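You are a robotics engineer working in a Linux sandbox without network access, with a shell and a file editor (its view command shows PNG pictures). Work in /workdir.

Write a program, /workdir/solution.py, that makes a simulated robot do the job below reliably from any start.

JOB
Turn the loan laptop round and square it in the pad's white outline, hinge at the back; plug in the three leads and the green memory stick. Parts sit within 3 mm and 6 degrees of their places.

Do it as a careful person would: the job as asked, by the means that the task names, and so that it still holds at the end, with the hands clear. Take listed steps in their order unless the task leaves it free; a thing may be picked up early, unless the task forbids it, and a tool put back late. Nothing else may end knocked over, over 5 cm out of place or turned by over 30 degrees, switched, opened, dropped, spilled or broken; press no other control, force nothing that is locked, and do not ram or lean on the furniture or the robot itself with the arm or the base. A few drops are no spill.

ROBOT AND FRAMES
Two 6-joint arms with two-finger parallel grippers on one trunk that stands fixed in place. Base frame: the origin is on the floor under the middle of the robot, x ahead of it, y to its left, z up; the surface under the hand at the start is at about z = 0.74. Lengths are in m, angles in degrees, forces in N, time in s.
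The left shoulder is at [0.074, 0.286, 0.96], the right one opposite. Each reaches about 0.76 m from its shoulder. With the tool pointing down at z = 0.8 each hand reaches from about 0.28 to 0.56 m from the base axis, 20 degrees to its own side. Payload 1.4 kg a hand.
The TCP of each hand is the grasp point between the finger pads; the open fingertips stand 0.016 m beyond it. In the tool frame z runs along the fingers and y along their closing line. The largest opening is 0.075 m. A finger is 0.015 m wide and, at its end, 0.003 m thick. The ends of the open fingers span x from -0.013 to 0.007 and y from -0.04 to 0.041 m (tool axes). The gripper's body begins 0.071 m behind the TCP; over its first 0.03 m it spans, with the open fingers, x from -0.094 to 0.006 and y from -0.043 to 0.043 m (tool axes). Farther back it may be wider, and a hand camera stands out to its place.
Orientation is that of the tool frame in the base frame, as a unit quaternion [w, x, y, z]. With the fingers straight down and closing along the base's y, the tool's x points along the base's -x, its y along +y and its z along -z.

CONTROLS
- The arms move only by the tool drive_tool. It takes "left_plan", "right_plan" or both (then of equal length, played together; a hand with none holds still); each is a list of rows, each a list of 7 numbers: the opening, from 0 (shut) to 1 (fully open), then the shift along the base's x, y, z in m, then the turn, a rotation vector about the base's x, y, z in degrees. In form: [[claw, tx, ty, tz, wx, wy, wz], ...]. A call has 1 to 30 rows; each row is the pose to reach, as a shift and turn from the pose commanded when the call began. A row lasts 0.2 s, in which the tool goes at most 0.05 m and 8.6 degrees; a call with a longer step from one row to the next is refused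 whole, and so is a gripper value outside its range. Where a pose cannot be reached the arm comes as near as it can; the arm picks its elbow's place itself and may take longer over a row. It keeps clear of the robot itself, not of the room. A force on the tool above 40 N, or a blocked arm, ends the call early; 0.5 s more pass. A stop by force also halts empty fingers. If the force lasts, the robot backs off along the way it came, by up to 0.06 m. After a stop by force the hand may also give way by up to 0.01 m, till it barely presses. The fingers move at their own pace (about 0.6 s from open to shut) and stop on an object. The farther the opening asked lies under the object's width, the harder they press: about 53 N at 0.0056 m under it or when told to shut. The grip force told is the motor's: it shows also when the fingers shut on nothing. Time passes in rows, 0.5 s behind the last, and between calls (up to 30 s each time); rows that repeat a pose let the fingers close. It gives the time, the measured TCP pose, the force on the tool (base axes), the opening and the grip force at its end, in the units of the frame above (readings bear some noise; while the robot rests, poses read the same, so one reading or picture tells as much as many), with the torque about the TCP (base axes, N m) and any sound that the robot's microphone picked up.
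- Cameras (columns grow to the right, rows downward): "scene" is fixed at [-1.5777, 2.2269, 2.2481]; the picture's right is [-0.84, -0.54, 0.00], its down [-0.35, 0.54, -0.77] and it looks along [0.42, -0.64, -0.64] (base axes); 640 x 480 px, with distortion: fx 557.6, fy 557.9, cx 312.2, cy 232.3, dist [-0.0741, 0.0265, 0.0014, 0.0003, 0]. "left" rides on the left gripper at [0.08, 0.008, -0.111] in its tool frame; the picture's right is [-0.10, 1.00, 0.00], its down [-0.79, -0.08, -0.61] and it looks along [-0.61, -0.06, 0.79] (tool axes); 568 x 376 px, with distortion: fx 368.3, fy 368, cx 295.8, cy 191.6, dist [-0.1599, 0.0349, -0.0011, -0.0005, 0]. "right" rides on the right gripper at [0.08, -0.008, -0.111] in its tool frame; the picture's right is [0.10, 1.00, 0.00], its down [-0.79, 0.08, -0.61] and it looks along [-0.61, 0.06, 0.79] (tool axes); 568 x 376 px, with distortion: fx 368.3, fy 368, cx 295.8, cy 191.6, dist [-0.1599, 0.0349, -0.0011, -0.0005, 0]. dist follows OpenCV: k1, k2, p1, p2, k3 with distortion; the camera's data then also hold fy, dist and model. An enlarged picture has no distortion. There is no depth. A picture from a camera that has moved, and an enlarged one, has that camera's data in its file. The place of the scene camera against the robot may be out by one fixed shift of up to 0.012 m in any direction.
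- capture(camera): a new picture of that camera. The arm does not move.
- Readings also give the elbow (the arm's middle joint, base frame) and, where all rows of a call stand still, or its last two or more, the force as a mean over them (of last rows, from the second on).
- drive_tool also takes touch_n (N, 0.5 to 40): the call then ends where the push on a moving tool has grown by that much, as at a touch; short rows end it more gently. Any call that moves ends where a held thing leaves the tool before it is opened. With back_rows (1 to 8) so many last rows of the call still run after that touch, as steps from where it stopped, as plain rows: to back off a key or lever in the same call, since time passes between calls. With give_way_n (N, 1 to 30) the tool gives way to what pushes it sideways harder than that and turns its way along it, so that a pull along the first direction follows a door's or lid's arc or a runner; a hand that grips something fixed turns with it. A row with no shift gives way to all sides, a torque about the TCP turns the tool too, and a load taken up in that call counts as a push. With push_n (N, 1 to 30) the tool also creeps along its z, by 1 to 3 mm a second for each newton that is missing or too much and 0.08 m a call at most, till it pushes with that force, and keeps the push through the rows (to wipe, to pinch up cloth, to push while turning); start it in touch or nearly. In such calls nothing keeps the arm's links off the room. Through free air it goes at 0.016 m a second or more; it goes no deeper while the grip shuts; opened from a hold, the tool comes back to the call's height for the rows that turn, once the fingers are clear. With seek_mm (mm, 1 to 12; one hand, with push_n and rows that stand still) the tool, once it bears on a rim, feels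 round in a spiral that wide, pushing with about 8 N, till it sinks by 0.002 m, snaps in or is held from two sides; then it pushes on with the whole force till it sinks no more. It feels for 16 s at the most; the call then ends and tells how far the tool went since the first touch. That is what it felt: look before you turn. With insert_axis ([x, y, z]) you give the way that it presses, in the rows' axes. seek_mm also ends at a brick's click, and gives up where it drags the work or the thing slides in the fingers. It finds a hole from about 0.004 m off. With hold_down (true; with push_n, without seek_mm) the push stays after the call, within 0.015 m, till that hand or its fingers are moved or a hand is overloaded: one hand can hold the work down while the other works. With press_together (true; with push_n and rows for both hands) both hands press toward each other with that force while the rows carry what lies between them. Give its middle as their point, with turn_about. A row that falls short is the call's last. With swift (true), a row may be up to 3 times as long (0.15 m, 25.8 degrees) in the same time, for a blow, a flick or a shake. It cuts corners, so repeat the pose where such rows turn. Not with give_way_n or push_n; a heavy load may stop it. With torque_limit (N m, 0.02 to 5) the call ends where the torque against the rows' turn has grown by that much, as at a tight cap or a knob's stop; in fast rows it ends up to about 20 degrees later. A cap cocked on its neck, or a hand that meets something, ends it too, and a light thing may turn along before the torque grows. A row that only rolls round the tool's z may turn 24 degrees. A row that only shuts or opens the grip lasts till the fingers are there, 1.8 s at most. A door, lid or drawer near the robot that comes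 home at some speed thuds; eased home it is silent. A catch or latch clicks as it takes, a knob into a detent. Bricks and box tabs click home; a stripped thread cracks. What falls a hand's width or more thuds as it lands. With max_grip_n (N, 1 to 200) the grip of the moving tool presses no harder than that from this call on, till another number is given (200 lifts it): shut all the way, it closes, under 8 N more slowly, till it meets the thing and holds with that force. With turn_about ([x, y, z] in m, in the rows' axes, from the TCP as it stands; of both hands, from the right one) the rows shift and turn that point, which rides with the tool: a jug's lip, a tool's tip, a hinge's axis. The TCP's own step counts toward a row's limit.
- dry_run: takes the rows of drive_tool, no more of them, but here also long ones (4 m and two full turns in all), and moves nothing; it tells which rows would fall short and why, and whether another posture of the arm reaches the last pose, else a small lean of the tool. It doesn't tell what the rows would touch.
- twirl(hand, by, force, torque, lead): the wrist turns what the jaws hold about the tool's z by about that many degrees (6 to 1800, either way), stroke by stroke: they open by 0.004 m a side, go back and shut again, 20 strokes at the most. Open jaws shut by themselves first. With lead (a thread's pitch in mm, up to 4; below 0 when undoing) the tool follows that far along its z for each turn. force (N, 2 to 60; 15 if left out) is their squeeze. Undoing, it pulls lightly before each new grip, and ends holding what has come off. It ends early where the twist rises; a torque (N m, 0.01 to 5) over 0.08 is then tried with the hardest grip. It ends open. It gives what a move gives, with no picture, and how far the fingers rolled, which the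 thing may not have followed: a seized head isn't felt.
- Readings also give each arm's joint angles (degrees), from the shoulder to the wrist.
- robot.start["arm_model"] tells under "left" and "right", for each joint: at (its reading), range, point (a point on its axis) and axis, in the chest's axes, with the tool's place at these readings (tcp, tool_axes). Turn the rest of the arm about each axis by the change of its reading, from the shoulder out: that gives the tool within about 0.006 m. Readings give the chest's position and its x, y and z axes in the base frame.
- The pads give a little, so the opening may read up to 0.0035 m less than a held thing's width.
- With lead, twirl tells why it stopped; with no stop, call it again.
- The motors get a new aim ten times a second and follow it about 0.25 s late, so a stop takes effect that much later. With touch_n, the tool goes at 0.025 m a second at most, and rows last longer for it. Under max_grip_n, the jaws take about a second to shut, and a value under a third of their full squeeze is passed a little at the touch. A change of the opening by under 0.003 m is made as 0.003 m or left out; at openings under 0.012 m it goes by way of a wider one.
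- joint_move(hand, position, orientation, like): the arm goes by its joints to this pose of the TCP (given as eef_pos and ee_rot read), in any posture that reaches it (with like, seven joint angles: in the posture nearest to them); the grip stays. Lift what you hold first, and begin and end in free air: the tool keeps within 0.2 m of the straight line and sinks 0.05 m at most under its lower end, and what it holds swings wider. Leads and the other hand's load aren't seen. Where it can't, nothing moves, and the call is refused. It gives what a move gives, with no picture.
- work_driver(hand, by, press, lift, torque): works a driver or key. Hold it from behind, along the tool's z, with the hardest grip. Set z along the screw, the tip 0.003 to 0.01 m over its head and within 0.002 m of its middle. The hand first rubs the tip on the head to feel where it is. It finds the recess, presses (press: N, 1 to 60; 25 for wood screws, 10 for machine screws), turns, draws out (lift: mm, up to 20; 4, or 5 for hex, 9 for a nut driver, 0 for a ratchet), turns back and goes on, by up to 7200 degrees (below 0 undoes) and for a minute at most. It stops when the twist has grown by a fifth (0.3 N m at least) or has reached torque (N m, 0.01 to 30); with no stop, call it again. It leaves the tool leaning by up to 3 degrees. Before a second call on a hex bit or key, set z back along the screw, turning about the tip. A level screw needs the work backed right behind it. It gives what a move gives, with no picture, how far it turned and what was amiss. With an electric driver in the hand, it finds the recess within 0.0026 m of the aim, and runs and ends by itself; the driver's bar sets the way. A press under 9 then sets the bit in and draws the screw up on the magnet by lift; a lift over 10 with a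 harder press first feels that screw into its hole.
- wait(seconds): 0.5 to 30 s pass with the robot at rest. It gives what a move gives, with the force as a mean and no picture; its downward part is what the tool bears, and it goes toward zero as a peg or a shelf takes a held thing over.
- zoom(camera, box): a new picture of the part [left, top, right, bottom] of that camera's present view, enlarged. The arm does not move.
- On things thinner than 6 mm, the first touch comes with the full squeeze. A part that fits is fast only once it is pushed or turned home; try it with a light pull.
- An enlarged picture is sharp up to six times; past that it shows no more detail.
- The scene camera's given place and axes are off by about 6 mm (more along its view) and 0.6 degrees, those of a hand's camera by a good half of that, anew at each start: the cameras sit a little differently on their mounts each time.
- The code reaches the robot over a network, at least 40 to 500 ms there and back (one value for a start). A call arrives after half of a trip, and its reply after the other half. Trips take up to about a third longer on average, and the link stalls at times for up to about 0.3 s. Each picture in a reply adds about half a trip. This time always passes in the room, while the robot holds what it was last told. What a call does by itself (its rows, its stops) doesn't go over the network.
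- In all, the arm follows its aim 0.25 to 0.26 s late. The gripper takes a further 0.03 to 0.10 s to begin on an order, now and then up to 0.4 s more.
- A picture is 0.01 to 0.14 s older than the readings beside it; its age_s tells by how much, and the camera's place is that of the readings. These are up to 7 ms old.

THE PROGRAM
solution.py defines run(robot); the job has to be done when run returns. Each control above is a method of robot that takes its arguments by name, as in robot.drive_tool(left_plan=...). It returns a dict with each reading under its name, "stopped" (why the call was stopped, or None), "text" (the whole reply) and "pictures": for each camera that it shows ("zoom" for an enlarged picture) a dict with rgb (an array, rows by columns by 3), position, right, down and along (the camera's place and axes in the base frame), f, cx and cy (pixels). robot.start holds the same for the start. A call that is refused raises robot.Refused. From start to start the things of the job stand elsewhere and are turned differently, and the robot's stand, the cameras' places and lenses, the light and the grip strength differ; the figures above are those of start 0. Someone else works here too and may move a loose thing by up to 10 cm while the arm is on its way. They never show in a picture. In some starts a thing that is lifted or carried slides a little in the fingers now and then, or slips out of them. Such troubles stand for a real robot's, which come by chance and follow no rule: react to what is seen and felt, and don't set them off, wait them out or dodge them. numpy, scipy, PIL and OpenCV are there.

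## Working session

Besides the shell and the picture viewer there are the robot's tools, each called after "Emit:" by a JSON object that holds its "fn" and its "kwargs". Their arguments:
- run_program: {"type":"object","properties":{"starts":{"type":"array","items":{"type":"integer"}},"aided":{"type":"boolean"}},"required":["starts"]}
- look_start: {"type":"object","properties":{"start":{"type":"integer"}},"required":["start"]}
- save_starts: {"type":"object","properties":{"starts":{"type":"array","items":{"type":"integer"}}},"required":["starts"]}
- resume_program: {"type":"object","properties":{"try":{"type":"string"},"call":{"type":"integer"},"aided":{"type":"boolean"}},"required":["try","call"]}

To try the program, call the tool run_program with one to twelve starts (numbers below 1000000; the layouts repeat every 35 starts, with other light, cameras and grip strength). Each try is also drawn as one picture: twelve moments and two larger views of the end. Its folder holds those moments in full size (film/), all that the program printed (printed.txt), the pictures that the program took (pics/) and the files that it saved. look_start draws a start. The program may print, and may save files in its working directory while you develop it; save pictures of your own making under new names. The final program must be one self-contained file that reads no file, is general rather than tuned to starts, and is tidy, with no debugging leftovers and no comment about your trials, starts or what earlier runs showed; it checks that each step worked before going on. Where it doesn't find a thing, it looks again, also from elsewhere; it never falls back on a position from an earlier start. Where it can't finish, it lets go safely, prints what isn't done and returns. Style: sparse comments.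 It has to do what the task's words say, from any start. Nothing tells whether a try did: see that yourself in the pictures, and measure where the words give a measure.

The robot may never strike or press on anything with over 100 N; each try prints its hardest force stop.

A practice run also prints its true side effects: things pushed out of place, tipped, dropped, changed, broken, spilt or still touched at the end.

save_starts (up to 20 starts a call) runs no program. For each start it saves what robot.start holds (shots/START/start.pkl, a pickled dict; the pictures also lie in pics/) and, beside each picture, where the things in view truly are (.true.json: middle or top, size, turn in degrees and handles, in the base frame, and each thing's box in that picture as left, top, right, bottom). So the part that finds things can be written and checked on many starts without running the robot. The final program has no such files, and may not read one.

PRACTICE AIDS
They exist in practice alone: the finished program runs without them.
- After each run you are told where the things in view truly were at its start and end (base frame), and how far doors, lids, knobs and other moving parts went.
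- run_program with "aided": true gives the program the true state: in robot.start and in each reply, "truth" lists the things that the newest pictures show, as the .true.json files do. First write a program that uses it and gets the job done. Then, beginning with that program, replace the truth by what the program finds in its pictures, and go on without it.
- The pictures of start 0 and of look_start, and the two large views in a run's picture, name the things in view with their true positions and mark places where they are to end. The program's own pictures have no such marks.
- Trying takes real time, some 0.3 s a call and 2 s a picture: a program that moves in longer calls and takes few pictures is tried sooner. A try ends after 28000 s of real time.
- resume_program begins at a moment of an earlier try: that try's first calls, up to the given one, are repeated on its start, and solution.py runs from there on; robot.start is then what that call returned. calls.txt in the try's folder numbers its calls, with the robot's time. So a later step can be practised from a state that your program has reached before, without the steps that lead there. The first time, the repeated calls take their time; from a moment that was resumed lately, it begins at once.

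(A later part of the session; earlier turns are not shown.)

```bash
cd /workdir && cat src/b_view.py
```

```text
PAD_LOW, PAD_HIGH = np.array([-0.18, -0.225]), np.array([0.24, 0.375])
OUTLINE = np.array([0.116, 0.167])
HALF = np.array([0.11, 0.161])
LID, FEET, FILLET = 0.0265, 0.0028, 0.004
TABLE = -0.001


def disk(r):
    return cv2.getStructuringElement(cv2.MORPH_ELLIPSE, (2 * r + 1, 2 * r + 1))


def finger_mask(hand, claw, shape):
    c = claw
    near = [(293 - 93 * c, 148 + 4 * c), (298 - 86 * c, 170), (298 - 86 * c, 376), (150 - 40 * c, 376),
            (195 - 133 * c, 300), (272 - 95 * c, 195)]
    far = [(297 + 96 * c, 148 - 8 * c), (292 + 98 * c, 170), (300 + 112 * c, 376), (420 + 100 * c, 376),
           (402 + 158 * c, 320), (385 + 135 * c, 272 - 17 * c), (315 + 105 * c, 192 - 22 * c)]
    mask = np.zeros(shape, np.uint8)
    for outline in (np.array(near, float), np.array(far, float)):
        if hand == 'right':
            outline[:, 0] = 588 - outline[:, 0]
        cv2.fillPoly(mask, [outline.round().astype(np.int32)], 1)
    mask[318:, int(130 - 130 * c):int(490 + 80 * c)] = 1
    return cv2.dilate(mask, disk(15)) > 0


class View:
    """A hand camera's picture; p and R are the camera's place in the pad's frame."""

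    def __init__(self, picture, arm, whole=None):
        self.arm, self.q = arm, arm.q.copy()
        self.rgb = picture['rgb'].astype(np.float32)
        self.f = np.array([picture['f'], picture.get('fy', picture['f'])])
        self.c = np.array([picture['cx'], picture['cy']])
        self.dist = np.array(picture.get('dist', np.zeros(5)), float)
        tcp, R = arm.chain(arm.q)[:2]
        self.mount = R.T @ (picture['position'] - tcp)
        self.mount_axes = R.T @ rmat(rvec(np.column_stack([picture[k] for k in ('right', 'down', 'along')])))
        self.p, self.R, self.laptop, self.boxes, self.ports = np.zeros(3), np.eye(3), np.zeros(3), [], {}
        shape = self.rgb.shape[:2]
        if whole is None:
            self.free = ~finger_mask(arm.hand, min(1.0, arm.gap / OPENING), shape)
        else:
            grid = np.stack(np.meshgrid(np.arange(shape[1]), np.arange(shape[0])), -1)
            self.free = whole.inside(whole.free, whole.pixels(self.rays(grid)))
        self.free[:3] = self.free[-3:] = self.free[:, :3] = self.free[:, -3:] = False
        self.soft = cv2.GaussianBlur(self.rgb, (0, 0), 1.2) + 1
        self.hue = np.log(self.soft[..., 2] / self.soft[..., 0])
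        lit = self.free & (self.soft[..., 1] > 20)
        self.grey_hue, self.pad_hue = self.hues(self.hue[lit]) if whole is None else (whole.grey_hue, whole.pad_hue)
        self.blue = lit & (self.hue > (self.grey_hue + self.pad_hue) / 2 + 0.04) & (self.hue < self.pad_hue + 0.3)
        self.warm = self.rgb[..., 0] - self.rgb[..., 2] * np.exp(-self.pad_hue)
        self.lum = self.rgb.mean(2)
        self.level = np.median(self.lum[self.blue]) if self.blue.sum() > 500 else 0.5 * np.median(self.lum[lit])
        self.yellow = self.rgb[..., 0] - self.rgb[..., 2] * np.exp(-self.grey_hue)
        self.tint = self.level * np.log((self.rgb[..., 0] + 3) / (self.rgb[..., 2] + 3))

    @staticmethod
    def hues(hue):
        """Blue-to-red ratios (as logarithms) of the grey things and of the pad."""
        split, grey, pad = -0.03, -0.27, 0.21
        for _ in range(4):
            low, high = hue[(hue < split) & (hue > split - 0.45)], hue[(hue > split) & (hue < split + 0.45)]
            if len(low) > 2000:
                grey = np.median(low)
            pad = np.median(high) if len(high) > 2000 else grey + 0.48
            split = np.clip((grey + pad) / 2, -0.2, 0.15)
        return grey, pad

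    def pixels(self, Q):
        z = np.maximum(Q[..., 2], 1e-3)
        x, y = Q[..., 0] / z, Q[..., 1] / z
        k1, k2, p1, p2, k3 = self.dist
        r2 = np.minimum(x * x + y * y, 2.0)
        k = 1 + r2 * (k1 + r2 * (k2 + r2 * k3))
        return np.stack([x * k + 2 * p1 * x * y + p2 * (r2 + 2 * x * x),
                         y * k + p1 * (r2 + 2 * y * y) + 2 * p2 * x * y], -1) * self.f + self.c

    def project(self, P):
        return self.pixels((P - self.p) @ self.R)

    def rays(self, uv):
        d = (np.asarray(uv, float) - self.c) / self.f
        x, y = d[..., 0], d[..., 1]
        k1, k2, p1, p2, k3 = self.dist
        for _ in range(10 if self.dist.any() else 0):
            r2 = x * x + y * y
            k = 1 + r2 * (k1 + r2 * (k2 + r2 * k3))
            x, y = ((d[..., 0] - 2 * p1 * x * y - p2 * (r2 + 2 * x * x)) / k,
                    (d[..., 1] - p1 * (r2 + 2 * y * y) - 2 * p2 * x * y) / k)
        return np.stack([x, y, np.ones_like(x)], -1)

    def behind(self, P, z=0.0):
        """Where the lines of sight through P reach the height z."""
        return self.p + (P - self.p) * ((z - self.p[2]) / np.minimum(P[..., 2] - self.p[2], -1e-3))[..., None]

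    @staticmethod
    def sample(image, uv):
        return map_coordinates(image, [uv[..., 1], uv[..., 0]], order=1, cval=0.0)

    @staticmethod
    def inside(mask, uv):
        u, (h, w) = np.round(uv).astype(int), mask.shape
        ok = (u[..., 0] >= 0) & (u[..., 0] < w) & (u[..., 1] >= 0) & (u[..., 1] < h)
        return ok & mask[u[..., 1].clip(0, h - 1), u[..., 0].clip(0, w - 1)]

    def shows(self, P):
        return self.inside(self.free, self.project(P)) & ((P - self.p) @ self.R[:, 2] > 0.03) & ~self.blocked(P)

    def blocked(self, P):
        return np.any([np.zeros(P.shape[:-1])] + [hidden_by_box(self.p, P, *box) for box in self.boxes], 0)

    def cover(self, a, b, radius):
        """Rule out the part of the picture that a rod from a to b hides."""
        mask = np.zeros(self.free.shape, np.uint8)
        for P in np.linspace(a, b, 12):
            Q = (P - self.p) @ self.R
            if Q[2] > 0.03 and norm(Q[:2]) < 1.6 * Q[2]:
                cv2.circle(mask, tuple(int(u) for u in self.pixels(Q)), int(self.f[0] * radius / Q[2]), 1, -1)
        self.free &= mask == 0
        self.blue &= self.free

    def across(self, P, T, N):
        """Pixels of edge points, the directions along and across the edge, and pixels per metre across."""
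        uv = self.project(P)
        along = unit(self.project(P + 1e-4 * T) - uv)
        normal = along[:, ::-1] * [1, -1]
        scale = ((self.project(P + 1e-4 * N) - uv) * normal).sum(1) / 1e-4
        return uv, along, normal * np.where(scale < 0, -1, 1)[:, None], np.abs(scale)

    def profiles(self, image, uv, along, normal, reach):
        steps = np.arange(-2 * reach - 20, 2 * reach + 21) / 2
        S = uv[:, None] + steps[None, :, None] * normal[:, None]
        return steps, sum(self.sample(image, S + j * along[:, None]) for j in range(-2, 3)) / 5

    def probe(self, P, T, N, image, reach, ridge=False):
        """The strongest falling edge (or bright ridge) across each model point."""
        uv, along, normal, scale = self.across(P, T, N)
        steps, profile = self.profiles(image, uv, along, normal, reach)
        if ridge:
            response, width = np.zeros_like(profile), 0.0018 * scale
            for low, high, sigma in ((-1, 1.6, 2.6), (1.6, 2.6, 4.2), (2.6, 3.8, 6.4), (3.8, np.inf, 9.0)):
                i = (width > low) & (width <= high)
                response[i] = -2 * sigma ** 2 * gaussian_filter1d(profile[i], sigma, order=2, mode='nearest')
        else:
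            response = -5.5 * gaussian_filter1d(profile, 2.2, order=1, mode='nearest')
        offset, strength = peaks(steps, response, reach)
        hit = uv + offset[:, None] * normal
        strength *= self.inside(self.free, hit + 3 * normal) & self.inside(self.free, hit - 3 * normal)
        return hit, normal, scale, strength


def peaks(steps, response, reach):
    """Place and height of each row's best peak within reach; the height is 0 where there is none."""
    weight = np.where(np.abs(steps) <= reach, 1 - 0.4 * (steps / reach) ** 2, 0)
    i, row = (response * weight).argmax(1).clip(1, len(steps) - 2), np.arange(len(response))
    for _ in range(2):
        here = response[row, i]
        i = (i + (response[row, i + 1] > here) * 1 - (response[row, i - 1] > here) * 1).clip(1, len(steps) - 2)
    a, b, c = response[row, i - 1], response[row, i], response[row, i + 1]
    offset = steps[i] + 0.25 * (c - a) / np.maximum(2 * b - a - c, 1e-6)
    found = (b >= a) & (b >= c) & (np.abs(offset) < reach)
    return np.where(found, offset, 0), np.where(found, b, 0)


def best_match(image, template):
    """The score of the template's best place in the image, and that place from the image's middle."""
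    score = cv2.matchTemplate(image.astype(np.float32), template.astype(np.float32), cv2.TM_CCOEFF_NORMED)
    j, i = np.add(np.unravel_index(score[1:-1, 1:-1].argmax(), score[1:-1, 1:-1].shape), 1)
    place = [k - (len(line) - 1) / 2 + (line[k + 1] - line[k - 1]) / max(4 * line[k] - 2 * line[k - 1] - 2 * line[k + 1], 1e-6)
             for k, line in ((i, score[j]), (j, score[:, i]))]
    return score[j, i], np.array(place)


def fingertip_pixel(view):
    """Where the picture shows the tip of the shut fingers against a plain ground, or None."""
    u, v = np.meshgrid(np.arange(-14, 15), np.arange(-6, 17))
    template = np.tanh(np.maximum(0.94 * (np.abs(u) - 4.2 - 0.35 * v), -v))
    x, y = view.pixels((FINGERTIP - view.mount) @ view.mount_axes).astype(int)
    score, place = best_match(view.lum[y - 26:y + 37, x - 34:x + 35], template)
    return place + [x, y] if score > 0.95 and view.arm.gap < 0.001 else None


def edge(a, b, normal, step):
    """Points, tangents and outward normals along a straight edge."""
    a, b = np.array(a, float), np.array(b, float)
    n = max(2, int(norm(b - a) / step))
    return np.stack([a + (b - a) * ((np.arange(n) + 0.5) / n)[:, None], np.tile(unit(b - a), (n, 1)),
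                     np.tile(np.array(normal, float), (n, 1))])


def frame(low, high, margin, step):
    (x0, y0), (x1, y1), m = low, high, margin
    return np.hstack([edge((x0, y0 + m, 0), (x0, y1 - m, 0), -EX, step), edge((x1, y0 + m, 0), (x1, y1 - m, 0), EX, step),
                      edge((x0 + m, y0, 0), (x1 - m, y0, 0), -EY, step), edge((x0 + m, y1, 0), (x1 - m, y1, 0), EY, step)])


PAD_EDGE = frame(PAD_LOW, PAD_HIGH, 0.01, 0.007)
PAD_LINE = frame(-OUTLINE, OUTLINE, 0.012, 0.005)
LABEL_EDGE = frame((-0.09, -0.14), (-0.06, -0.07), 0.003, 0.005) + np.array([LID * EZ, 0 * EZ, 0 * EZ])[:, None]
HINGE_EDGE = edge((0.1046, -0.115, LID - 0.0012), (0.1046, 0.115, LID - 0.0012), EX, 0.007)
RIM, LINE, TOP, HINGE, LABEL, FOOT, PORT = range(7)
WEIGHT = np.array([0.2, 0.2, 0.2, 0.2, 0.2, 0.05, 8.0])


def from_laptop(pose, P):
    return P @ rz(pose[2]).T + [pose[0], pose[1], 0]


def to_laptop(pose, P):
    return (P - [pose[0], pose[1], 0]) @ rz(pose[2])


def on_pad(P, margin=0.0):
    return ((P[..., :2] > PAD_LOW + margin) & (P[..., :2] < PAD_HIGH - margin)).all(-1)


def near_line(view, P, pixels):
    return np.abs((np.abs(P[:, :2]) - OUTLINE).max(1)) < 0.0025 + pixels * norm(P - view.p, axis=1) / view.f[0]


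def hidden_by_box(camera, P, middle, R, half):
    Q = (P - middle) @ R
    d = (camera - middle) @ R - Q
    d[np.abs(d) < 1e-9] = 1e-9
    a, b = (-half - Q) / d, (half - Q) / d
    return np.maximum(np.minimum(a, b).max(-1), 0) < np.maximum(a, b).min(-1)


def laptop_box(pose):
    return np.r_[pose[:2], 0], rz(pose[2]), np.r_[HALF + 0.003, LID]


def laptop_edges(camera):
    """The shut laptop's edges, by kind, for a camera at this place in the laptop's frame."""
    a = np.linspace(0, np.pi / 2, 8)
    section = np.vstack([[0, FEET], np.column_stack([FILLET * (np.cos(a) - 1), LID + FILLET * (np.sin(a) - 1)])])
    edges = [(HINGE, HINGE_EDGE), (LABEL, LABEL_EDGE)]
    for axis, sign in ((0, -1), (0, 1), (1, -1), (1, 1)):
        out, along, span = sign * np.eye(3)[axis], np.eye(3)[1 - axis], HALF[1 - axis] - 0.011
        i = ((HALF[axis] + section[:, 0] - camera @ out) / (camera[2] - section[:, 1])).argmax()
        middle = out * (HALF[axis] + section[i, 0]) + section[i, 1] * EZ
        beside_hinge = (axis, sign) == (0, 1) and i > 0
        for u0, u1 in ((-span, -0.13), (0.13, span)) if beside_hinge else ((-span, span),):
            edges.append((TOP if i else FOOT, edge(middle + u0 * along, middle + u1 * along, out, 0.005)))
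    return edges


def marks_in_view(view, pose):
    """The edges that this view should show: kind, points in their own frame, and in the pad's with their directions."""
    for kind, (P, T, N) in [(RIM, PAD_EDGE), (LINE, PAD_LINE)] + laptop_edges(to_laptop(pose, view.p)):
        W, group = P, (np.abs(N[:, 1]) > 0.5) + 2 * (kind > LINE)
        if kind > LINE:
            W, T, N = from_laptop(pose, P), T @ rz(pose[2]).T, N @ rz(pose[2]).T
        seen = view.shows(W) & (np.abs((unit(np.cross(T, view.p - W)) * N).sum(1)) > 0.27) & (unit(view.p - W)[:, 2] > 0.15)
        if kind <= LINE:
            seen &= ~hidden_by_box(view.p, W, *laptop_box(pose))
        elif kind in (TOP, FOOT):
            ground = view.behind(W)
            seen &= on_pad(ground, 0.008) & ~near_line(view, ground + 0.002 * N, 4)
        yield kind, group[seen], P[seen], W[seen], T[seen], N[seen]


def match_marks(view, pose, reach):
    """Pair the edges with the picture. Groups: the pad's edges across x and y, then the laptop's."""
    parts = []
    for kind, group, P, W, T, N in marks_in_view(view, pose):
        image, least = {RIM: (view.warm, 0.2), LINE: (view.lum, 0.25), TOP: (view.warm, 0.12), FOOT: (view.tint, 0.1),
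                        HINGE: (view.lum, 0.25), LABEL: (view.yellow, 0.2)}[kind]
        hit, normal, scale, strength = view.probe(W, T, -N if kind == RIM else N, image, reach, kind == LINE)
        found = strength > least * view.level
        if kind == LINE:
            aside = (0.003 * scale + 4)[:, None] * normal
            found &= view.inside(view.blue, hit + aside) | view.inside(view.blue, hit - aside)
        elif kind == HINGE:
            found &= view.sample(view.lum, hit + 2 * normal) < 0.65 * view.sample(view.lum, hit - 4 * normal)
            found &= ~view.inside(view.blue, hit - 4 * normal)
        elif kind != LABEL:
            found &= view.inside(view.blue, hit + 4.5 * normal)
        if kind in (TOP, FOOT):
            found &= ~near_line(view, view.behind(view.p + view.rays(hit) @ view.R.T), 2)
        parts.append((P, hit, normal, found, np.full(len(P), kind), group))
    return [np.concatenate(column) for column in zip(*parts)]


def pad_guesses(view, span, tilt):
    """Camera poses round the present one that explain the blue pad and its white line, best first."""
    blue = cv2.morphologyEx(view.blue.astype(np.uint8), cv2.MORPH_OPEN, disk(1))
    _, labels, stats, _ = cv2.connectedComponentsWithStats(blue)
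    blue = (stats[:, 4] > 150)[labels] & (labels > 0)
    if blue.sum() < 2000:
        return []
    full = cv2.morphologyEx(blue.astype(np.uint8), cv2.MORPH_CLOSE, disk(8))
    red = cv2.GaussianBlur(view.rgb[..., 0], (0, 0), 0.8)
    ridge = cv2.morphologyEx(red, cv2.MORPH_TOPHAT, disk(8))
    clear = cv2.erode(view.free.astype(np.uint8), disk(5), borderValue=0) > 0

    def pick(mask, count):
        y, x = np.nonzero(mask)
        return np.column_stack([x, y])[np.linspace(0, len(x) - 1, min(count, len(x))).astype(int)]

    line = pick((full > 0) & (ridge > 0.45 * (red - ridge) + 8) & view.free, 200)
    rim, inner = pick((full > cv2.erode(full, disk(1))) & clear, 300), pick(blue, 200)
    gy, gx = np.gradient(cv2.GaussianBlur(full.astype(np.float32), (0, 0), 2.5))
    out = -unit(np.column_stack([gx[rim[:, 1], rim[:, 0]], gy[rim[:, 1], rim[:, 0]]]))
    rays, cuts, rows = view.rays(np.vstack([line, rim, inner])), np.cumsum([len(line), len(rim)]), np.arange(len(rim))

    def flat(rays, x):
        r, p = rays @ (rmat(x[3:]) @ view.R).T, view.p + x[:3]
        return p[:2] + r[:, :2] * p[2] / np.maximum(-r[:, 2:], 0.05)

    at, aside, beyond = (flat(view.rays(rim + d), np.zeros(6)) for d in (0, out[:, ::-1] * [1, -1], out))
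    normal = unit(aside - at)[:, ::-1] * [1, -1]
    normal *= np.sign((normal * (beyond - at)).sum(1))[:, None]
    axis = np.abs(normal).argmax(1)
    side, square = np.where(normal[rows, axis] > 0, PAD_HIGH[axis], PAD_LOW[axis]), np.abs(normal).max(1) > 0.92

    def misses(x, shift=np.zeros(2)):
        on_line, on_rim, within = (g + shift[..., None, :] for g in np.split(flat(rays, x), cuts))
        d = np.abs(on_line) - OUTLINE
        past = np.maximum(PAD_LOW - on_rim, on_rim - PAD_HIGH)[..., rows, 1 - axis] > 0.03
        return (np.where(d.max(-1) > 0, norm(np.maximum(d, 0), axis=-1), d.max(-1)),
                np.where(square & ~past, on_rim[..., rows, axis] - side, 1.0),
                np.maximum(np.maximum(PAD_LOW - within, within - PAD_HIGH).max(-1), 0))

    def score(d, scale):
        a, b, c = (1 / (1 + (e / scale) ** 2) for e in d)
        return 1.5 * a.sum(-1) + b.sum(-1) + 3 * (c - 1).sum(-1)

    steps = np.arange(-span, span + 1e-6, 0.02)
    shifts = np.stack(np.meshgrid(steps, steps), -1).reshape(-1, 2)
    sigma, guesses = np.array([span, span, 0.012, tilt, tilt, tilt]), []
    for turn in np.vstack([np.zeros(3), tilt * np.eye(3), -tilt * np.eye(3)]):
        scores = score(misses(np.r_[0, 0, 0, turn], shifts), 0.02)
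        for _ in range(2):
            x = np.r_[shifts[scores.argmax()], 0, turn]
            scores[norm(shifts - x[:2], axis=1) < 0.05] = -np.inf
            for scale in (0.025, 0.02, 0.015, 0.01, 0.007, 0.005, 0.004, 0.003):
                r, J = linearise(lambda y: np.concatenate(misses(y)), x, 1e-5)
                w = 0.05 / (1 + (r / scale) ** 2) ** 2 / scale ** 2 * (np.abs(J).max(1) < 50)
                x = x - np.linalg.solve(J.T @ (J * w[:, None]) + np.diag(sigma ** -2), J.T @ (w * r) + x / sigma ** 2)
            guesses.append((score(misses(x), 0.004) - 3 * ((x / sigma)[2:] ** 2).sum(), x))
    best = []
    for _, x in sorted(guesses, key=lambda guess: -guess[0]):
        if all(norm(x[:3] - other[:3]) + 0.4 * norm(x[3:] - other[3:]) > 0.015 for other in best):
            best.append(x)
    return best[:3]


def linearise(function, x, step=1e-6):
    r = function(x)
    return r, np.column_stack([(function(x + step * e) - r) / step for e in np.eye(len(x))])


def laptop_guesses(view):
    """Poses (but for half a turn) at which the laptop would hide what is missing of the blue, best first."""
    cell, n = 0.004, 225
    steps = (np.arange(n) - n // 2) * cell
    middle = (PAD_LOW + PAD_HIGH) / 2
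    P = np.stack(np.broadcast_arrays(middle[0] + steps[None], middle[1] + steps[:, None], LID / 2), -1)
    uv, seen = view.project(P), view.shows(P)
    blue = view.inside(cv2.morphologyEx(view.blue.astype(np.uint8), cv2.MORPH_CLOSE, disk(4)) > 0, uv) & seen
    evidence = ((seen & ~blue & on_pad(view.behind(P), 0.01)) - 1.5 * blue).astype(np.float32)
    found = []
    for angle in np.arange(0, 180, 2.5):
        M = cv2.getRotationMatrix2D((n // 2, n // 2), angle, 1)
        turned = cv2.warpAffine(evidence, M, (n, n))
        inner, outer = (cv2.boxFilter(turned, -1, tuple(int(k) * 2 + 1 for k in (HALF + m) / cell), normalize=False,
                                      borderType=cv2.BORDER_CONSTANT) for m in (0.004, 0.03))
        _, top, _, at = cv2.minMaxLoc(1.5 * inner - 0.5 * outer)
        place = middle + (cv2.invertAffineTransform(M) @ [*at, 1] - n // 2) * cell
        found.append((top, np.r_[place, angle * DEG]))
    best = []
    for top, pose in sorted(found, key=lambda item: -item[0]):
        if top > 300 and all(abs(wrap(2 * (pose[2] - other[2]))) > 20 * DEG for other in best):
            best.append(pose)
    return best[:2]
```

```bash
cd /workdir && cat src/b_wparts.py src/c_world.py
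```

```text
class Part:
    """A plug or the stick. Its frame: origin in the middle of its body, y toward its metal nose, z up."""

    LYING = np.array([0.005, 0.005, 0.001, 0.5 * DEG, 0.5 * DEG, 10 * DEG])

    def __init__(self, name, body, nose, fillet, port_x, port_size):
        self.name, self.colour, self.corded = name, name.split()[0], 'lead' in name
        self.half, self.nose, self.fillet = np.array(body) / 2000, nose / 1000, fillet / 1000
        self.port, self.port_size = np.array([port_x / 1000, -HALF[1], 0.0106]), np.array(port_size) / 1000
        self.pose, self.grasp, self.home = None, None, False

    def key(self, view):
        """An image in which this part is brighter than what lies round it."""
        red, green, blue = view.rgb.transpose(2, 0, 1)
        dark = np.minimum(red * np.exp(view.grey_hue) - 2 * blue, -blue)
        return {'black': dark, 'white': blue, 'yellow': view.yellow, 'green': 2 * (green - red)}[self.colour]

    def box(self, pose):
        """A box round the body, the nose and the boot: its middle, axes and half sizes."""
        back = 0.02 * self.corded
        return pose[0] + pose[1][:, 1] * (self.nose - back) / 2, pose[1], self.half + [0.001, (self.nose + back) / 2, 0.001]

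    def silhouette(self, camera, step=0.001):
        """Points, tangents and outward normals of the rounded body's outline, for a camera here in its frame."""
        corners = np.array(list(itertools.product((-1, 1), repeat=3))) * (self.half - self.fillet)
        ahead = unit(-camera)
        side = unit(np.cross(ahead, [0.3, 0.5, -0.2]))
        flat = (corners - camera) @ np.array([side, np.cross(ahead, side)]).T / ((corners - camera) @ ahead)[:, None]
        hull = corners[cv2.convexHull(flat.astype(np.float32) * 1000, returnPoints=False).ravel()]
        following = np.roll(hull, -1, 0)
        normals = unit(np.cross(hull - camera, following - camera))
        normals *= np.sign(normals @ camera)[:, None]
        P, N = [], []
        for a, b, before, normal in zip(hull, following, np.roll(normals, 1, 0), normals):
            bend, run = int(norm(normal - before) * self.fillet / step + 0.7), int(norm(b - a) / step) + 1
            P += [a] * bend + list(np.linspace(a, b, run))
            N += list(unit(np.linspace(before, normal, bend + 2)[1:-1])) + [normal] * run
        N = np.array(N)
        P = np.array(P) + self.fillet * N
        rays = unit(P - camera)
        boot = np.outer(-self.half[1] - np.linspace(0.001, 0.016, 6), EY) - camera
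        keep = ~(self.corded & (norm(np.cross(rays[:, None], boot), axis=-1).min(1) < 0.0052))
        return P[keep], unit(np.cross(N, rays))[keep], N[keep]

    def fit(self, view, pose, sigma, reaches=(0.007, 0.004, 0.002, 0.001, 0.0006), pinched=False):
        """The pose near this one (sigma: shifts and turns in its own axes) whose outline best fits the picture.

        Also gives the share of the outline that was found. Of a pinched part only the ends count.
        """
        image, x, (p0, R0) = self.key(view), np.zeros(6), pose
        least = {'black': 0.1, 'white': 0.045}.get(self.colour, 0.15) * view.level
        moved = lambda y: (p0 + R0 @ y[:3], R0 @ rmat(y[3:]))
        for reach in reaches:
            p, R = moved(x)
            P, T, N = self.silhouette((view.p - p) @ R)
            seen = np.abs(N[:, 0]) < 0.4 if pinched else view.shows(p + P @ R.T)
            if seen.sum() < 6:
                return pose, 0.0
            P, T, N, per_metre = P[seen], T[seen], N[seen], view.f[0] / norm(p - view.p)
            uv, along, normal, _ = view.across(p + P @ R.T, T @ R.T, N @ R.T)
            pixels = max(3, int(round(reach * per_metre)))
            steps, profile = view.profiles(image, uv, along, normal, pixels)
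            blur = max(2.2, 0.0004 * per_metre)
            offset, strength = peaks(steps, -2.5 * blur * gaussian_filter1d(profile, blur, order=1, mode='nearest'), pixels)
            hit, scale = uv + offset[:, None] * normal, reach / 2.5

            def misses(y):
                p, R = moved(y)
                return ((view.project(p + P @ R.T) - hit) * normal).sum(1) / per_metre

            for _ in range(3):
                r, J = linearise(misses, x)
                w = 0.3 * np.minimum(strength / (2 * least), 1) ** 2 / (1 + (r / scale) ** 2) ** 2 / scale ** 2
                x = x - np.linalg.solve(J.T @ (J * w[:, None]) + np.diag(sigma ** -2.0), J.T @ (w * r) + x / sigma ** 2)
        return moved(x), np.mean((strength > least) & (np.abs(r) < max(0.0004, 1 / per_metre)))

    def lying(self, x, y, yaw):
        return np.array([x, y, self.half[2] + (0 if on_pad(np.array([x, y])) else TABLE)]), rz(yaw)

    def coloured(self, view, P):
        """Which of these cells of the desk, a millimetre each, have this part's colour."""
        flat = cv2.remap(view.rgb, view.project(P).astype(np.float32), None, cv2.INTER_LINEAR, None, cv2.BORDER_REPLICATE)
        red, green, blue = cv2.GaussianBlur(flat, (0, 0), 1).transpose(2, 0, 1) + 3
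        hue, verdure = np.log(blue / red) - view.grey_hue, np.log(green / red) - 0.3 * view.grey_hue
        grey = (np.abs(hue) < 0.3) & (verdure < 0.2)
        if self.colour == 'black':
            dark = blue < 0.72 * cv2.morphologyEx(blue, cv2.MORPH_CLOSE, disk(15))
            return grey & (dark | on_pad(P) & (green < 1.2 * view.level))
        if self.colour == 'white':
            return grey & (blue > 1.07 * cv2.morphologyEx(blue, cv2.MORPH_OPEN, disk(15)))
        return (hue < -0.45) & (verdure < 0.2) if self.colour == 'yellow' else (verdure > 0.25) & (green > 1.25 * blue)

    def sightings(self, view, middle, span):
        """Poses within span of middle at which a patch of this part's colour and size lies."""
        steps = np.arange(-span - 0.04, span + 0.04, 0.001)
        P = np.stack(np.broadcast_arrays(middle[0] + steps[None], middle[1] + steps[:, None], self.half[2]), -1)
        seen = view.shows(P) & ~hidden_by_box(view.p, P, *laptop_box(view.laptop))
        mask = cv2.morphologyEx((self.coloured(view, P) & seen).astype(np.uint8), cv2.MORPH_OPEN, disk(4))
        count, labels, stats, _ = cv2.connectedComponentsWithStats(mask)
        for i in range(1, count):
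            if 0.5 < stats[i, 4] / (4e6 * self.half[0] * self.half[1]) < 2.6:
                cells = P[labels == i, :2]
                axis = np.linalg.eigh(np.cov(cells.T))[1][:, 1]
                yaw = wrap(2 * np.arctan2(-axis[0], axis[1])) / 2
                yield from (self.lying(*cells.mean(0), yaw + turn) for turn in (0, np.pi)[:1 + self.corded])

    def contrast(self, view, pose):
        """How much the body, and the boot behind it, stand out from the desk on both sides."""
        image, found = self.key(view), []
        spots = [(y, self.half[2], self.half[0] + 0.009) for y in (-0.008, 0.008)] + [(-0.02, 0, 0.011)] * self.corded
        for y, z, aside in spots:
            P = pose[0] + np.array([[x * aside, y + dy, z * (x == 0)] for x in (0, -1, 1) for dy in (-0.002, 0, 0.002)]) @ pose[1].T
            within, *sides = view.sample(image, view.project(P)).reshape(3, 3).mean(1)
            found += [within - side for side in sides]
        return (np.sort(found)[1] if not self.corded else min(np.sort(found)[1], np.mean(found[-2:]))) / view.level

    def find(self, view, middle, span):
        """Poses at which the part seems to lie in this picture, best first."""
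        fits = [self.fit(view, guess, self.LYING) for guess in self.sightings(view, middle, span)]
        rated = [(share, self.contrast(view, pose), pose) for pose, share in fits]
        rated.sort(key=lambda fit: -0.5 * fit[0] - min(fit[1], 1))
        return [pose for share, contrast, pose in rated if share > 0.3 and contrast > 0.25]

    def port_pixel(self, view):
        """Where the picture shows the middle of this part's empty port, or None."""
        cell, size, laptop = 0.00025, self.port_size / 2, view.laptop
        way = to_laptop(laptop, view.p) - self.port
        if self.home or norm(way) > 0.3 or unit(way)[1] > -0.5:
            return None
        on_face = lambda u, v: from_laptop(laptop, self.port + np.multiply.outer(u, EX) + np.multiply.outer(v, EZ))
        grid = lambda margin: np.meshgrid(*(np.arange(-n, n + 1) * cell for n in ((size + margin) / cell).astype(int)))
        u, v = grid(0.0017)
        rim = np.hypot(u, v) - size[0] if self.colour == 'black' else np.maximum(np.abs(u) - size[0], np.abs(v) - size[1])
        flat = view.sample(view.lum, view.project(on_face(*grid(0.01))))
        score, place = best_match(flat, np.tanh(rim * view.f[0] / norm(way)))
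        du, dv = place * cell
        patch = view.sample(view.lum, view.project(on_face(u + du, v + dv)))
        dark = np.median(patch[rim < 0]) < 0.55 * np.percentile(patch[rim > 0.0005], 10)
        clear = view.shows(on_face(u + du, v + dv)[::len(u) - 1, ::len(u[0]) - 1] - 0.0005 * rz(laptop[2])[:, 1]).all()
        return view.project(on_face(du, dv)) if dark and score > (0.88 if clear else 0.93) else None


def make_parts():
    return [Part('black power lead', (13, 30, 13), 10, 2.5, 82, (6.4, 6.4)),
            Part('yellow network lead', (15, 30, 12), 13, 1.5, 30, (12.9, 9.0)),
            Part('white screen lead', (14, 30, 10), 6.5, 1.5, -22, (9.5, 3.6)),
            Part('green memory stick', (18, 41, 10), 12, 1.8, -74, (13.2, 5.6))]


class World:
    """A Kalman filter over the pad's place, the laptop's pose and the errors of both arms and their cameras."""

    ORIGIN, YAW, LAPTOP = slice(0, 3), 3, slice(4, 7)
    PLAY = 0.13 * DEG

    def __init__(self, body):
        per_arm = np.r_[np.array([0.8, 0.8, 0.8, 2.2, 2.2, 2.8]) * DEG, [self.PLAY] * 6,
                        np.array([0.05, 0.05, 0.2, 0.2]) * DEG, [0.0028] * 3, [0.25 * DEG] * 3]
        self.P = np.diag(np.r_[0.15, 0.15, 0.002, 0.5 * DEG, 0.1, 0.1, 1.0, per_arm, per_arm] ** 2)
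        self.x = np.zeros(len(self.P))
        self.x[self.ORIGIN] = 0.42, 0.145, 0.741
        self.at = {body.left: 7, body.right: 7 + len(per_arm)}
        for at in self.at.values():
            self.x[at + 12:at + 16] = np.array([0.03, 0.03, 0.3, 0.3]) * DEG
        self.seen_at = {arm: arm.q.copy() for arm in body.arms}
        self.found, self.parts, self.sighted = False, make_parts(), set()

    @property
    def laptop(self):
        return np.r_[self.x[4:6], wrap(self.x[6])]

    @staticmethod
    def sag(arm, q):
        """How each flex term turns the joints under the arm's own weight."""
        tcp, R, J, P = arm.chain(q)
        masses = ((P[1] + P[2]) / 2, 10), ((P[2] + P[3]) / 2, 8), ((P[3] + P[4]) / 2, 4), (tcp + R @ [0.03, 0, -0.11], 9)
        torque = [sum(weight * np.cross(EZ, p - P[j]) @ J[3:, j] for p, weight in masses[j - 1:]) for j in range(1, 5)]
        return np.vstack([np.zeros(4), np.diag(torque), np.zeros(4)])

    def offsets(self, arm, q):
        x = self.x[self.at[arm]:]
        return x[:6] + x[6:12] + self.sag(arm, q) @ x[12:16]

    def to_pad(self, p):
        return (p - self.x[self.ORIGIN]) @ rz(self.x[self.YAW])

    def to_base(self, p):
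        return p @ rz(self.x[self.YAW]).T + self.x[self.ORIGIN]

    def tool(self, arm, q=None):
        """Where the tool truly is when the joints read q."""
        q = arm.q if q is None else q
        p, R = arm.chain(q + self.offsets(arm, q))[:2]
        return self.to_pad(p), rz(-self.x[self.YAW]) @ R

    def tip(self, arm, q=None):
        p, R = self.tool(arm, q)
        return p + R @ FINGERTIP

    def joints(self, arm, p, R):
        """The readings that put the tool at this pose, and their margin to the limits."""
        q, margin = arm.solve(self.to_base(p), rz(self.x[self.YAW]) @ R)
        q = q - self.offsets(arm, q)
        return q, min(margin, (q - arm.limits[:, 0]).min(), (arm.limits[:, 1] - q).min())

    def reach(self, arm, tip, R):
        """The readings that put the fingertips at this place."""
        q, margin = self.joints(arm, tip - R @ FINGERTIP, R)
        if margin < 0:
            raise Trouble(f"a place is out of the {arm.hand} hand's reach")
        return q

    def place_camera(self, view):
        """Set the view's pose from the state; gives how camera and laptop depend on the state."""
        arm, at = view.arm, self.at[view.arm]
        tcp, R, J, _ = arm.chain(view.q + self.offsets(arm, view.q))
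        lever, back = R @ (view.mount + self.x[at + 16:at + 19]), rz(-self.x[self.YAW])
        view.p, view.R = self.to_pad(tcp + lever), back @ R @ rmat(self.x[at + 19:at + 22]) @ view.mount_axes
        view.laptop = self.laptop
        J = np.vstack([back @ (J[:3] - skew(lever) @ J[3:]), back @ J[3:]])
        H = np.zeros((9, len(self.x)))
        H[:3, :3], H[:6, 3], H[6:, self.LAPTOP] = -back, np.r_[np.cross(view.p, EZ), -EZ], np.eye(3)
        H[:6, at:at + 16] = np.hstack([J, J, J @ self.sag(arm, view.q)])
        H[:3, at + 16:at + 19] = H[3:6, at + 19:at + 22] = back @ R
        return H

    def moved(self, arm):
        """Let the joints' play drift with the way that they have gone since the last picture."""
        keep = 0.97 * np.exp(-norm(arm.q - self.seen_at[arm]) / (25 * DEG))
        i = np.arange(6, 12) + self.at[arm]
        self.x[i] *= keep
        self.P[i] *= keep
        self.P[:, i] *= keep
        self.P[i, i] += (1 - keep ** 2) * self.PLAY ** 2
        self.seen_at[arm] = arm.q.copy()

    def expect_laptop(self, pose, spread):
        """Take the laptop to be at this pose, give or take so many metres."""
        self.x[self.LAPTOP] = pose
        self.P[self.LAPTOP] = self.P[:, self.LAPTOP] = 0
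        self.P[self.LAPTOP, self.LAPTOP] = np.diag([1, 1, 40]) * spread ** 2

    def update(self, misses, sigma):
        """Take in a measurement whose misses should be nought, unless it is far off; tells whether it was taken."""
        def at(x):
            self.x = x
            return np.atleast_1d(misses())

        x = self.x
        r, J = linearise(at, x)
        weight = np.linalg.inv(J @ self.P @ J.T + sigma ** 2 * np.eye(len(r)))
        gain = self.P @ J.T @ weight * (r @ weight @ r < 25)
        self.x, self.P = x - gain @ r, self.P - gain @ J @ self.P
        return gain.any()

    def sight_fingers(self, view):
        """Learn from the fingertips' place in the picture how the camera sits on the hand."""
        pixel, at = fingertip_pixel(view), self.at[view.arm] + 16
        seen = lambda x: view.pixels((FINGERTIP - view.mount - x[:3]) @ rmat(x[3:6]) @ view.mount_axes)
        if pixel is not None and self.update(lambda: seen(self.x[at:]) - pixel, 0.3):
            self.sighted.add(view.arm)

    def align(self, view, start, with_laptop=True):
        """Fit camera and laptop to the picture's edges; gives the new state and how well it fits."""
        H = self.place_camera(view)
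        S = H @ self.P @ H.T + 1e-10 * np.eye(9)
        prior, p0, R0, pose0, x = np.linalg.inv(S), view.p, view.R, self.laptop, np.r_[start, 0, 0, 0]
        info, ports = None, list(view.ports.items()) * with_laptop
        for reach in (14, 14, 10, 6, 4, 3):
            view.p, view.R = p0 + x[:3], rmat(x[3:6]) @ R0
            P, hit, normal, found, kind, group = match_marks(view, pose0 + x[6:], reach)
            for (part, pixel), axis in itertools.product(ports, np.eye(2)):
                P, hit, normal, found, kind, group = (np.append(column, [row], 0) for column, row in zip(
                    (P, hit, normal, found, kind, group), (part.port, pixel, axis, True, PORT, 4)))
            wanted = with_laptop | (kind <= LINE)
            found &= wanted & (np.bincount(group[found], minlength=5) >= [5, 5, 5, 5, 0])[group]

            def misses(y):
                W = np.where(kind[:, None] > LINE, from_laptop(pose0 + y[6:], P), P)
                return ((view.pixels((W - p0 - y[:3]) @ rmat(y[3:6]) @ R0) - hit) * normal).sum(1)

            for _ in range(3):
                r, J = linearise(misses, x)
                scale = reach / 3.5
                slack = 0 if info is None or reach < 6 else 4 * (J @ np.linalg.inv(info) * J).sum(1)
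                w = WEIGHT[kind] * found / (1 + r ** 2 / (scale ** 2 + slack)) ** 2 / min(scale, 1.4) ** 2
                info = J.T @ (J * w[:, None]) + prior
                x = x - np.linalg.solve(info, J.T @ (w * r) + prior @ x)
        good, after, gain = found & (np.abs(r) < 1.6), np.linalg.inv(info), self.P @ H.T @ prior
        hits, due = (np.bincount(group[part], minlength=5) * [1, 1, 1, 1, 8] for part in (good, good | wanted & (kind != FOOT)))
        sound = x @ prior @ x < 70 and (hits + (10 if hits[4] else 4) > 0.6 * due).all() and hits.sum() > 0.7 * due.sum()
        return dict(x=self.x + gain @ x, P=self.P - gain @ (S - after) @ gain.T, sound=sound, pad=hits[:2].sum(),
                    laptop=hits[2:].sum(), score=2 * hits.sum() - due.sum(), both=hits[2:4].min() >= 6 or hits[4] > 16, dbg=(round(x @ prior @ x), hits.tolist(), due.tolist()))

    def spread(self):
        """How unsure the laptop's corners are, in metres."""
        return np.sqrt(np.diag(self.P)[self.LAPTOP] @ [1, 1, 0.03])

    def observe(self, view, other):
        """Take in a picture. Its 'placed' tells whether the pad was made out, its 'sound' whether the laptop was too."""
        self.moved(view.arm)
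        if view.arm not in self.sighted:
            self.sight_fingers(view)
        H = self.place_camera(view)
        tcp, R, _, P = other.chain(other.q)
        for a, b, radius in ((P[2], P[3], 0.05), (P[3], tcp - 0.09 * R[:, 2], 0.07), (tcp - 0.06 * R[:, 2], tcp, 0.04),
                             (tcp + R @ [0.08, 0, -0.11], tcp + R @ [-0.06, 0, -0.09], 0.05)):
            view.cover(self.to_pad(a), self.to_pad(b), radius)
        view.boxes = [part.box(part.pose) for part in self.parts if part.pose]
        pixels = {part: part.port_pixel(view) for part in self.parts if self.found}
        view.ports = {part: pixel for part, pixel in pixels.items() if pixel is not None}
        starts = [np.zeros(6)]
        if (H @ self.P @ H.T)[3:6, 3:6].trace() > (1.2 * DEG) ** 2:
            starts += pad_guesses(view, 0.03 if self.found else 0.2, 2.5 * DEG)
        self.P[self.LAPTOP, self.LAPTOP] += np.diag([1, 1, 40]) * 0.0003 ** 2
        fit = self.found and self.track(view, starts, True) or self.search(view, starts)
        view.sound = bool(fit)
        fit = fit or self.found and self.track(view, starts, False)
        view.placed = bool(fit)
        if fit:
            self.x, self.P, self.found = fit['x'], (fit['P'] + fit['P'].T) / 2, True
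        self.place_camera(view)

    def track(self, view, starts, with_laptop):
        fit = max((self.align(view, start, with_laptop) for start in starts), key=lambda fit: fit['score'])
        return fit['sound'] and fit['pad'] + fit['laptop'] > (20 if len(starts) == 1 else 70) and fit

    def search(self, view, starts):
        """Look for the laptop anywhere on the pad, and either way round."""
        x, P, fits = self.x.copy(), self.P.copy(), []
        for start in starts:
            self.place_camera(view)
            view.p, view.R = view.p + start[:3], rmat(start[3:]) @ view.R
            for pose in [x[self.LAPTOP]] * self.found + laptop_guesses(view):
                for turn in (0, np.pi):
                    self.expect_laptop(pose + [0, 0, turn], 0.015 if self.found else 0.02)
                    fits.append(self.align(view, start))
        self.x, self.P = x, P
        fits.sort(key=lambda fit: -fit['score'])
        if not (fits and fits[0]['sound'] and fits[0]['both'] and fits[0]['pad'] > 30 and fits[0]['laptop'] > 35):
            return None
        rivals = [fit['score'] for fit in fits if abs(wrap(fit['x'][6] - fits[0]['x'][6])) > 0.5]
        return max(rivals, default=-np.inf) < fits[0]['score'] - 20 and fits[0]
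```

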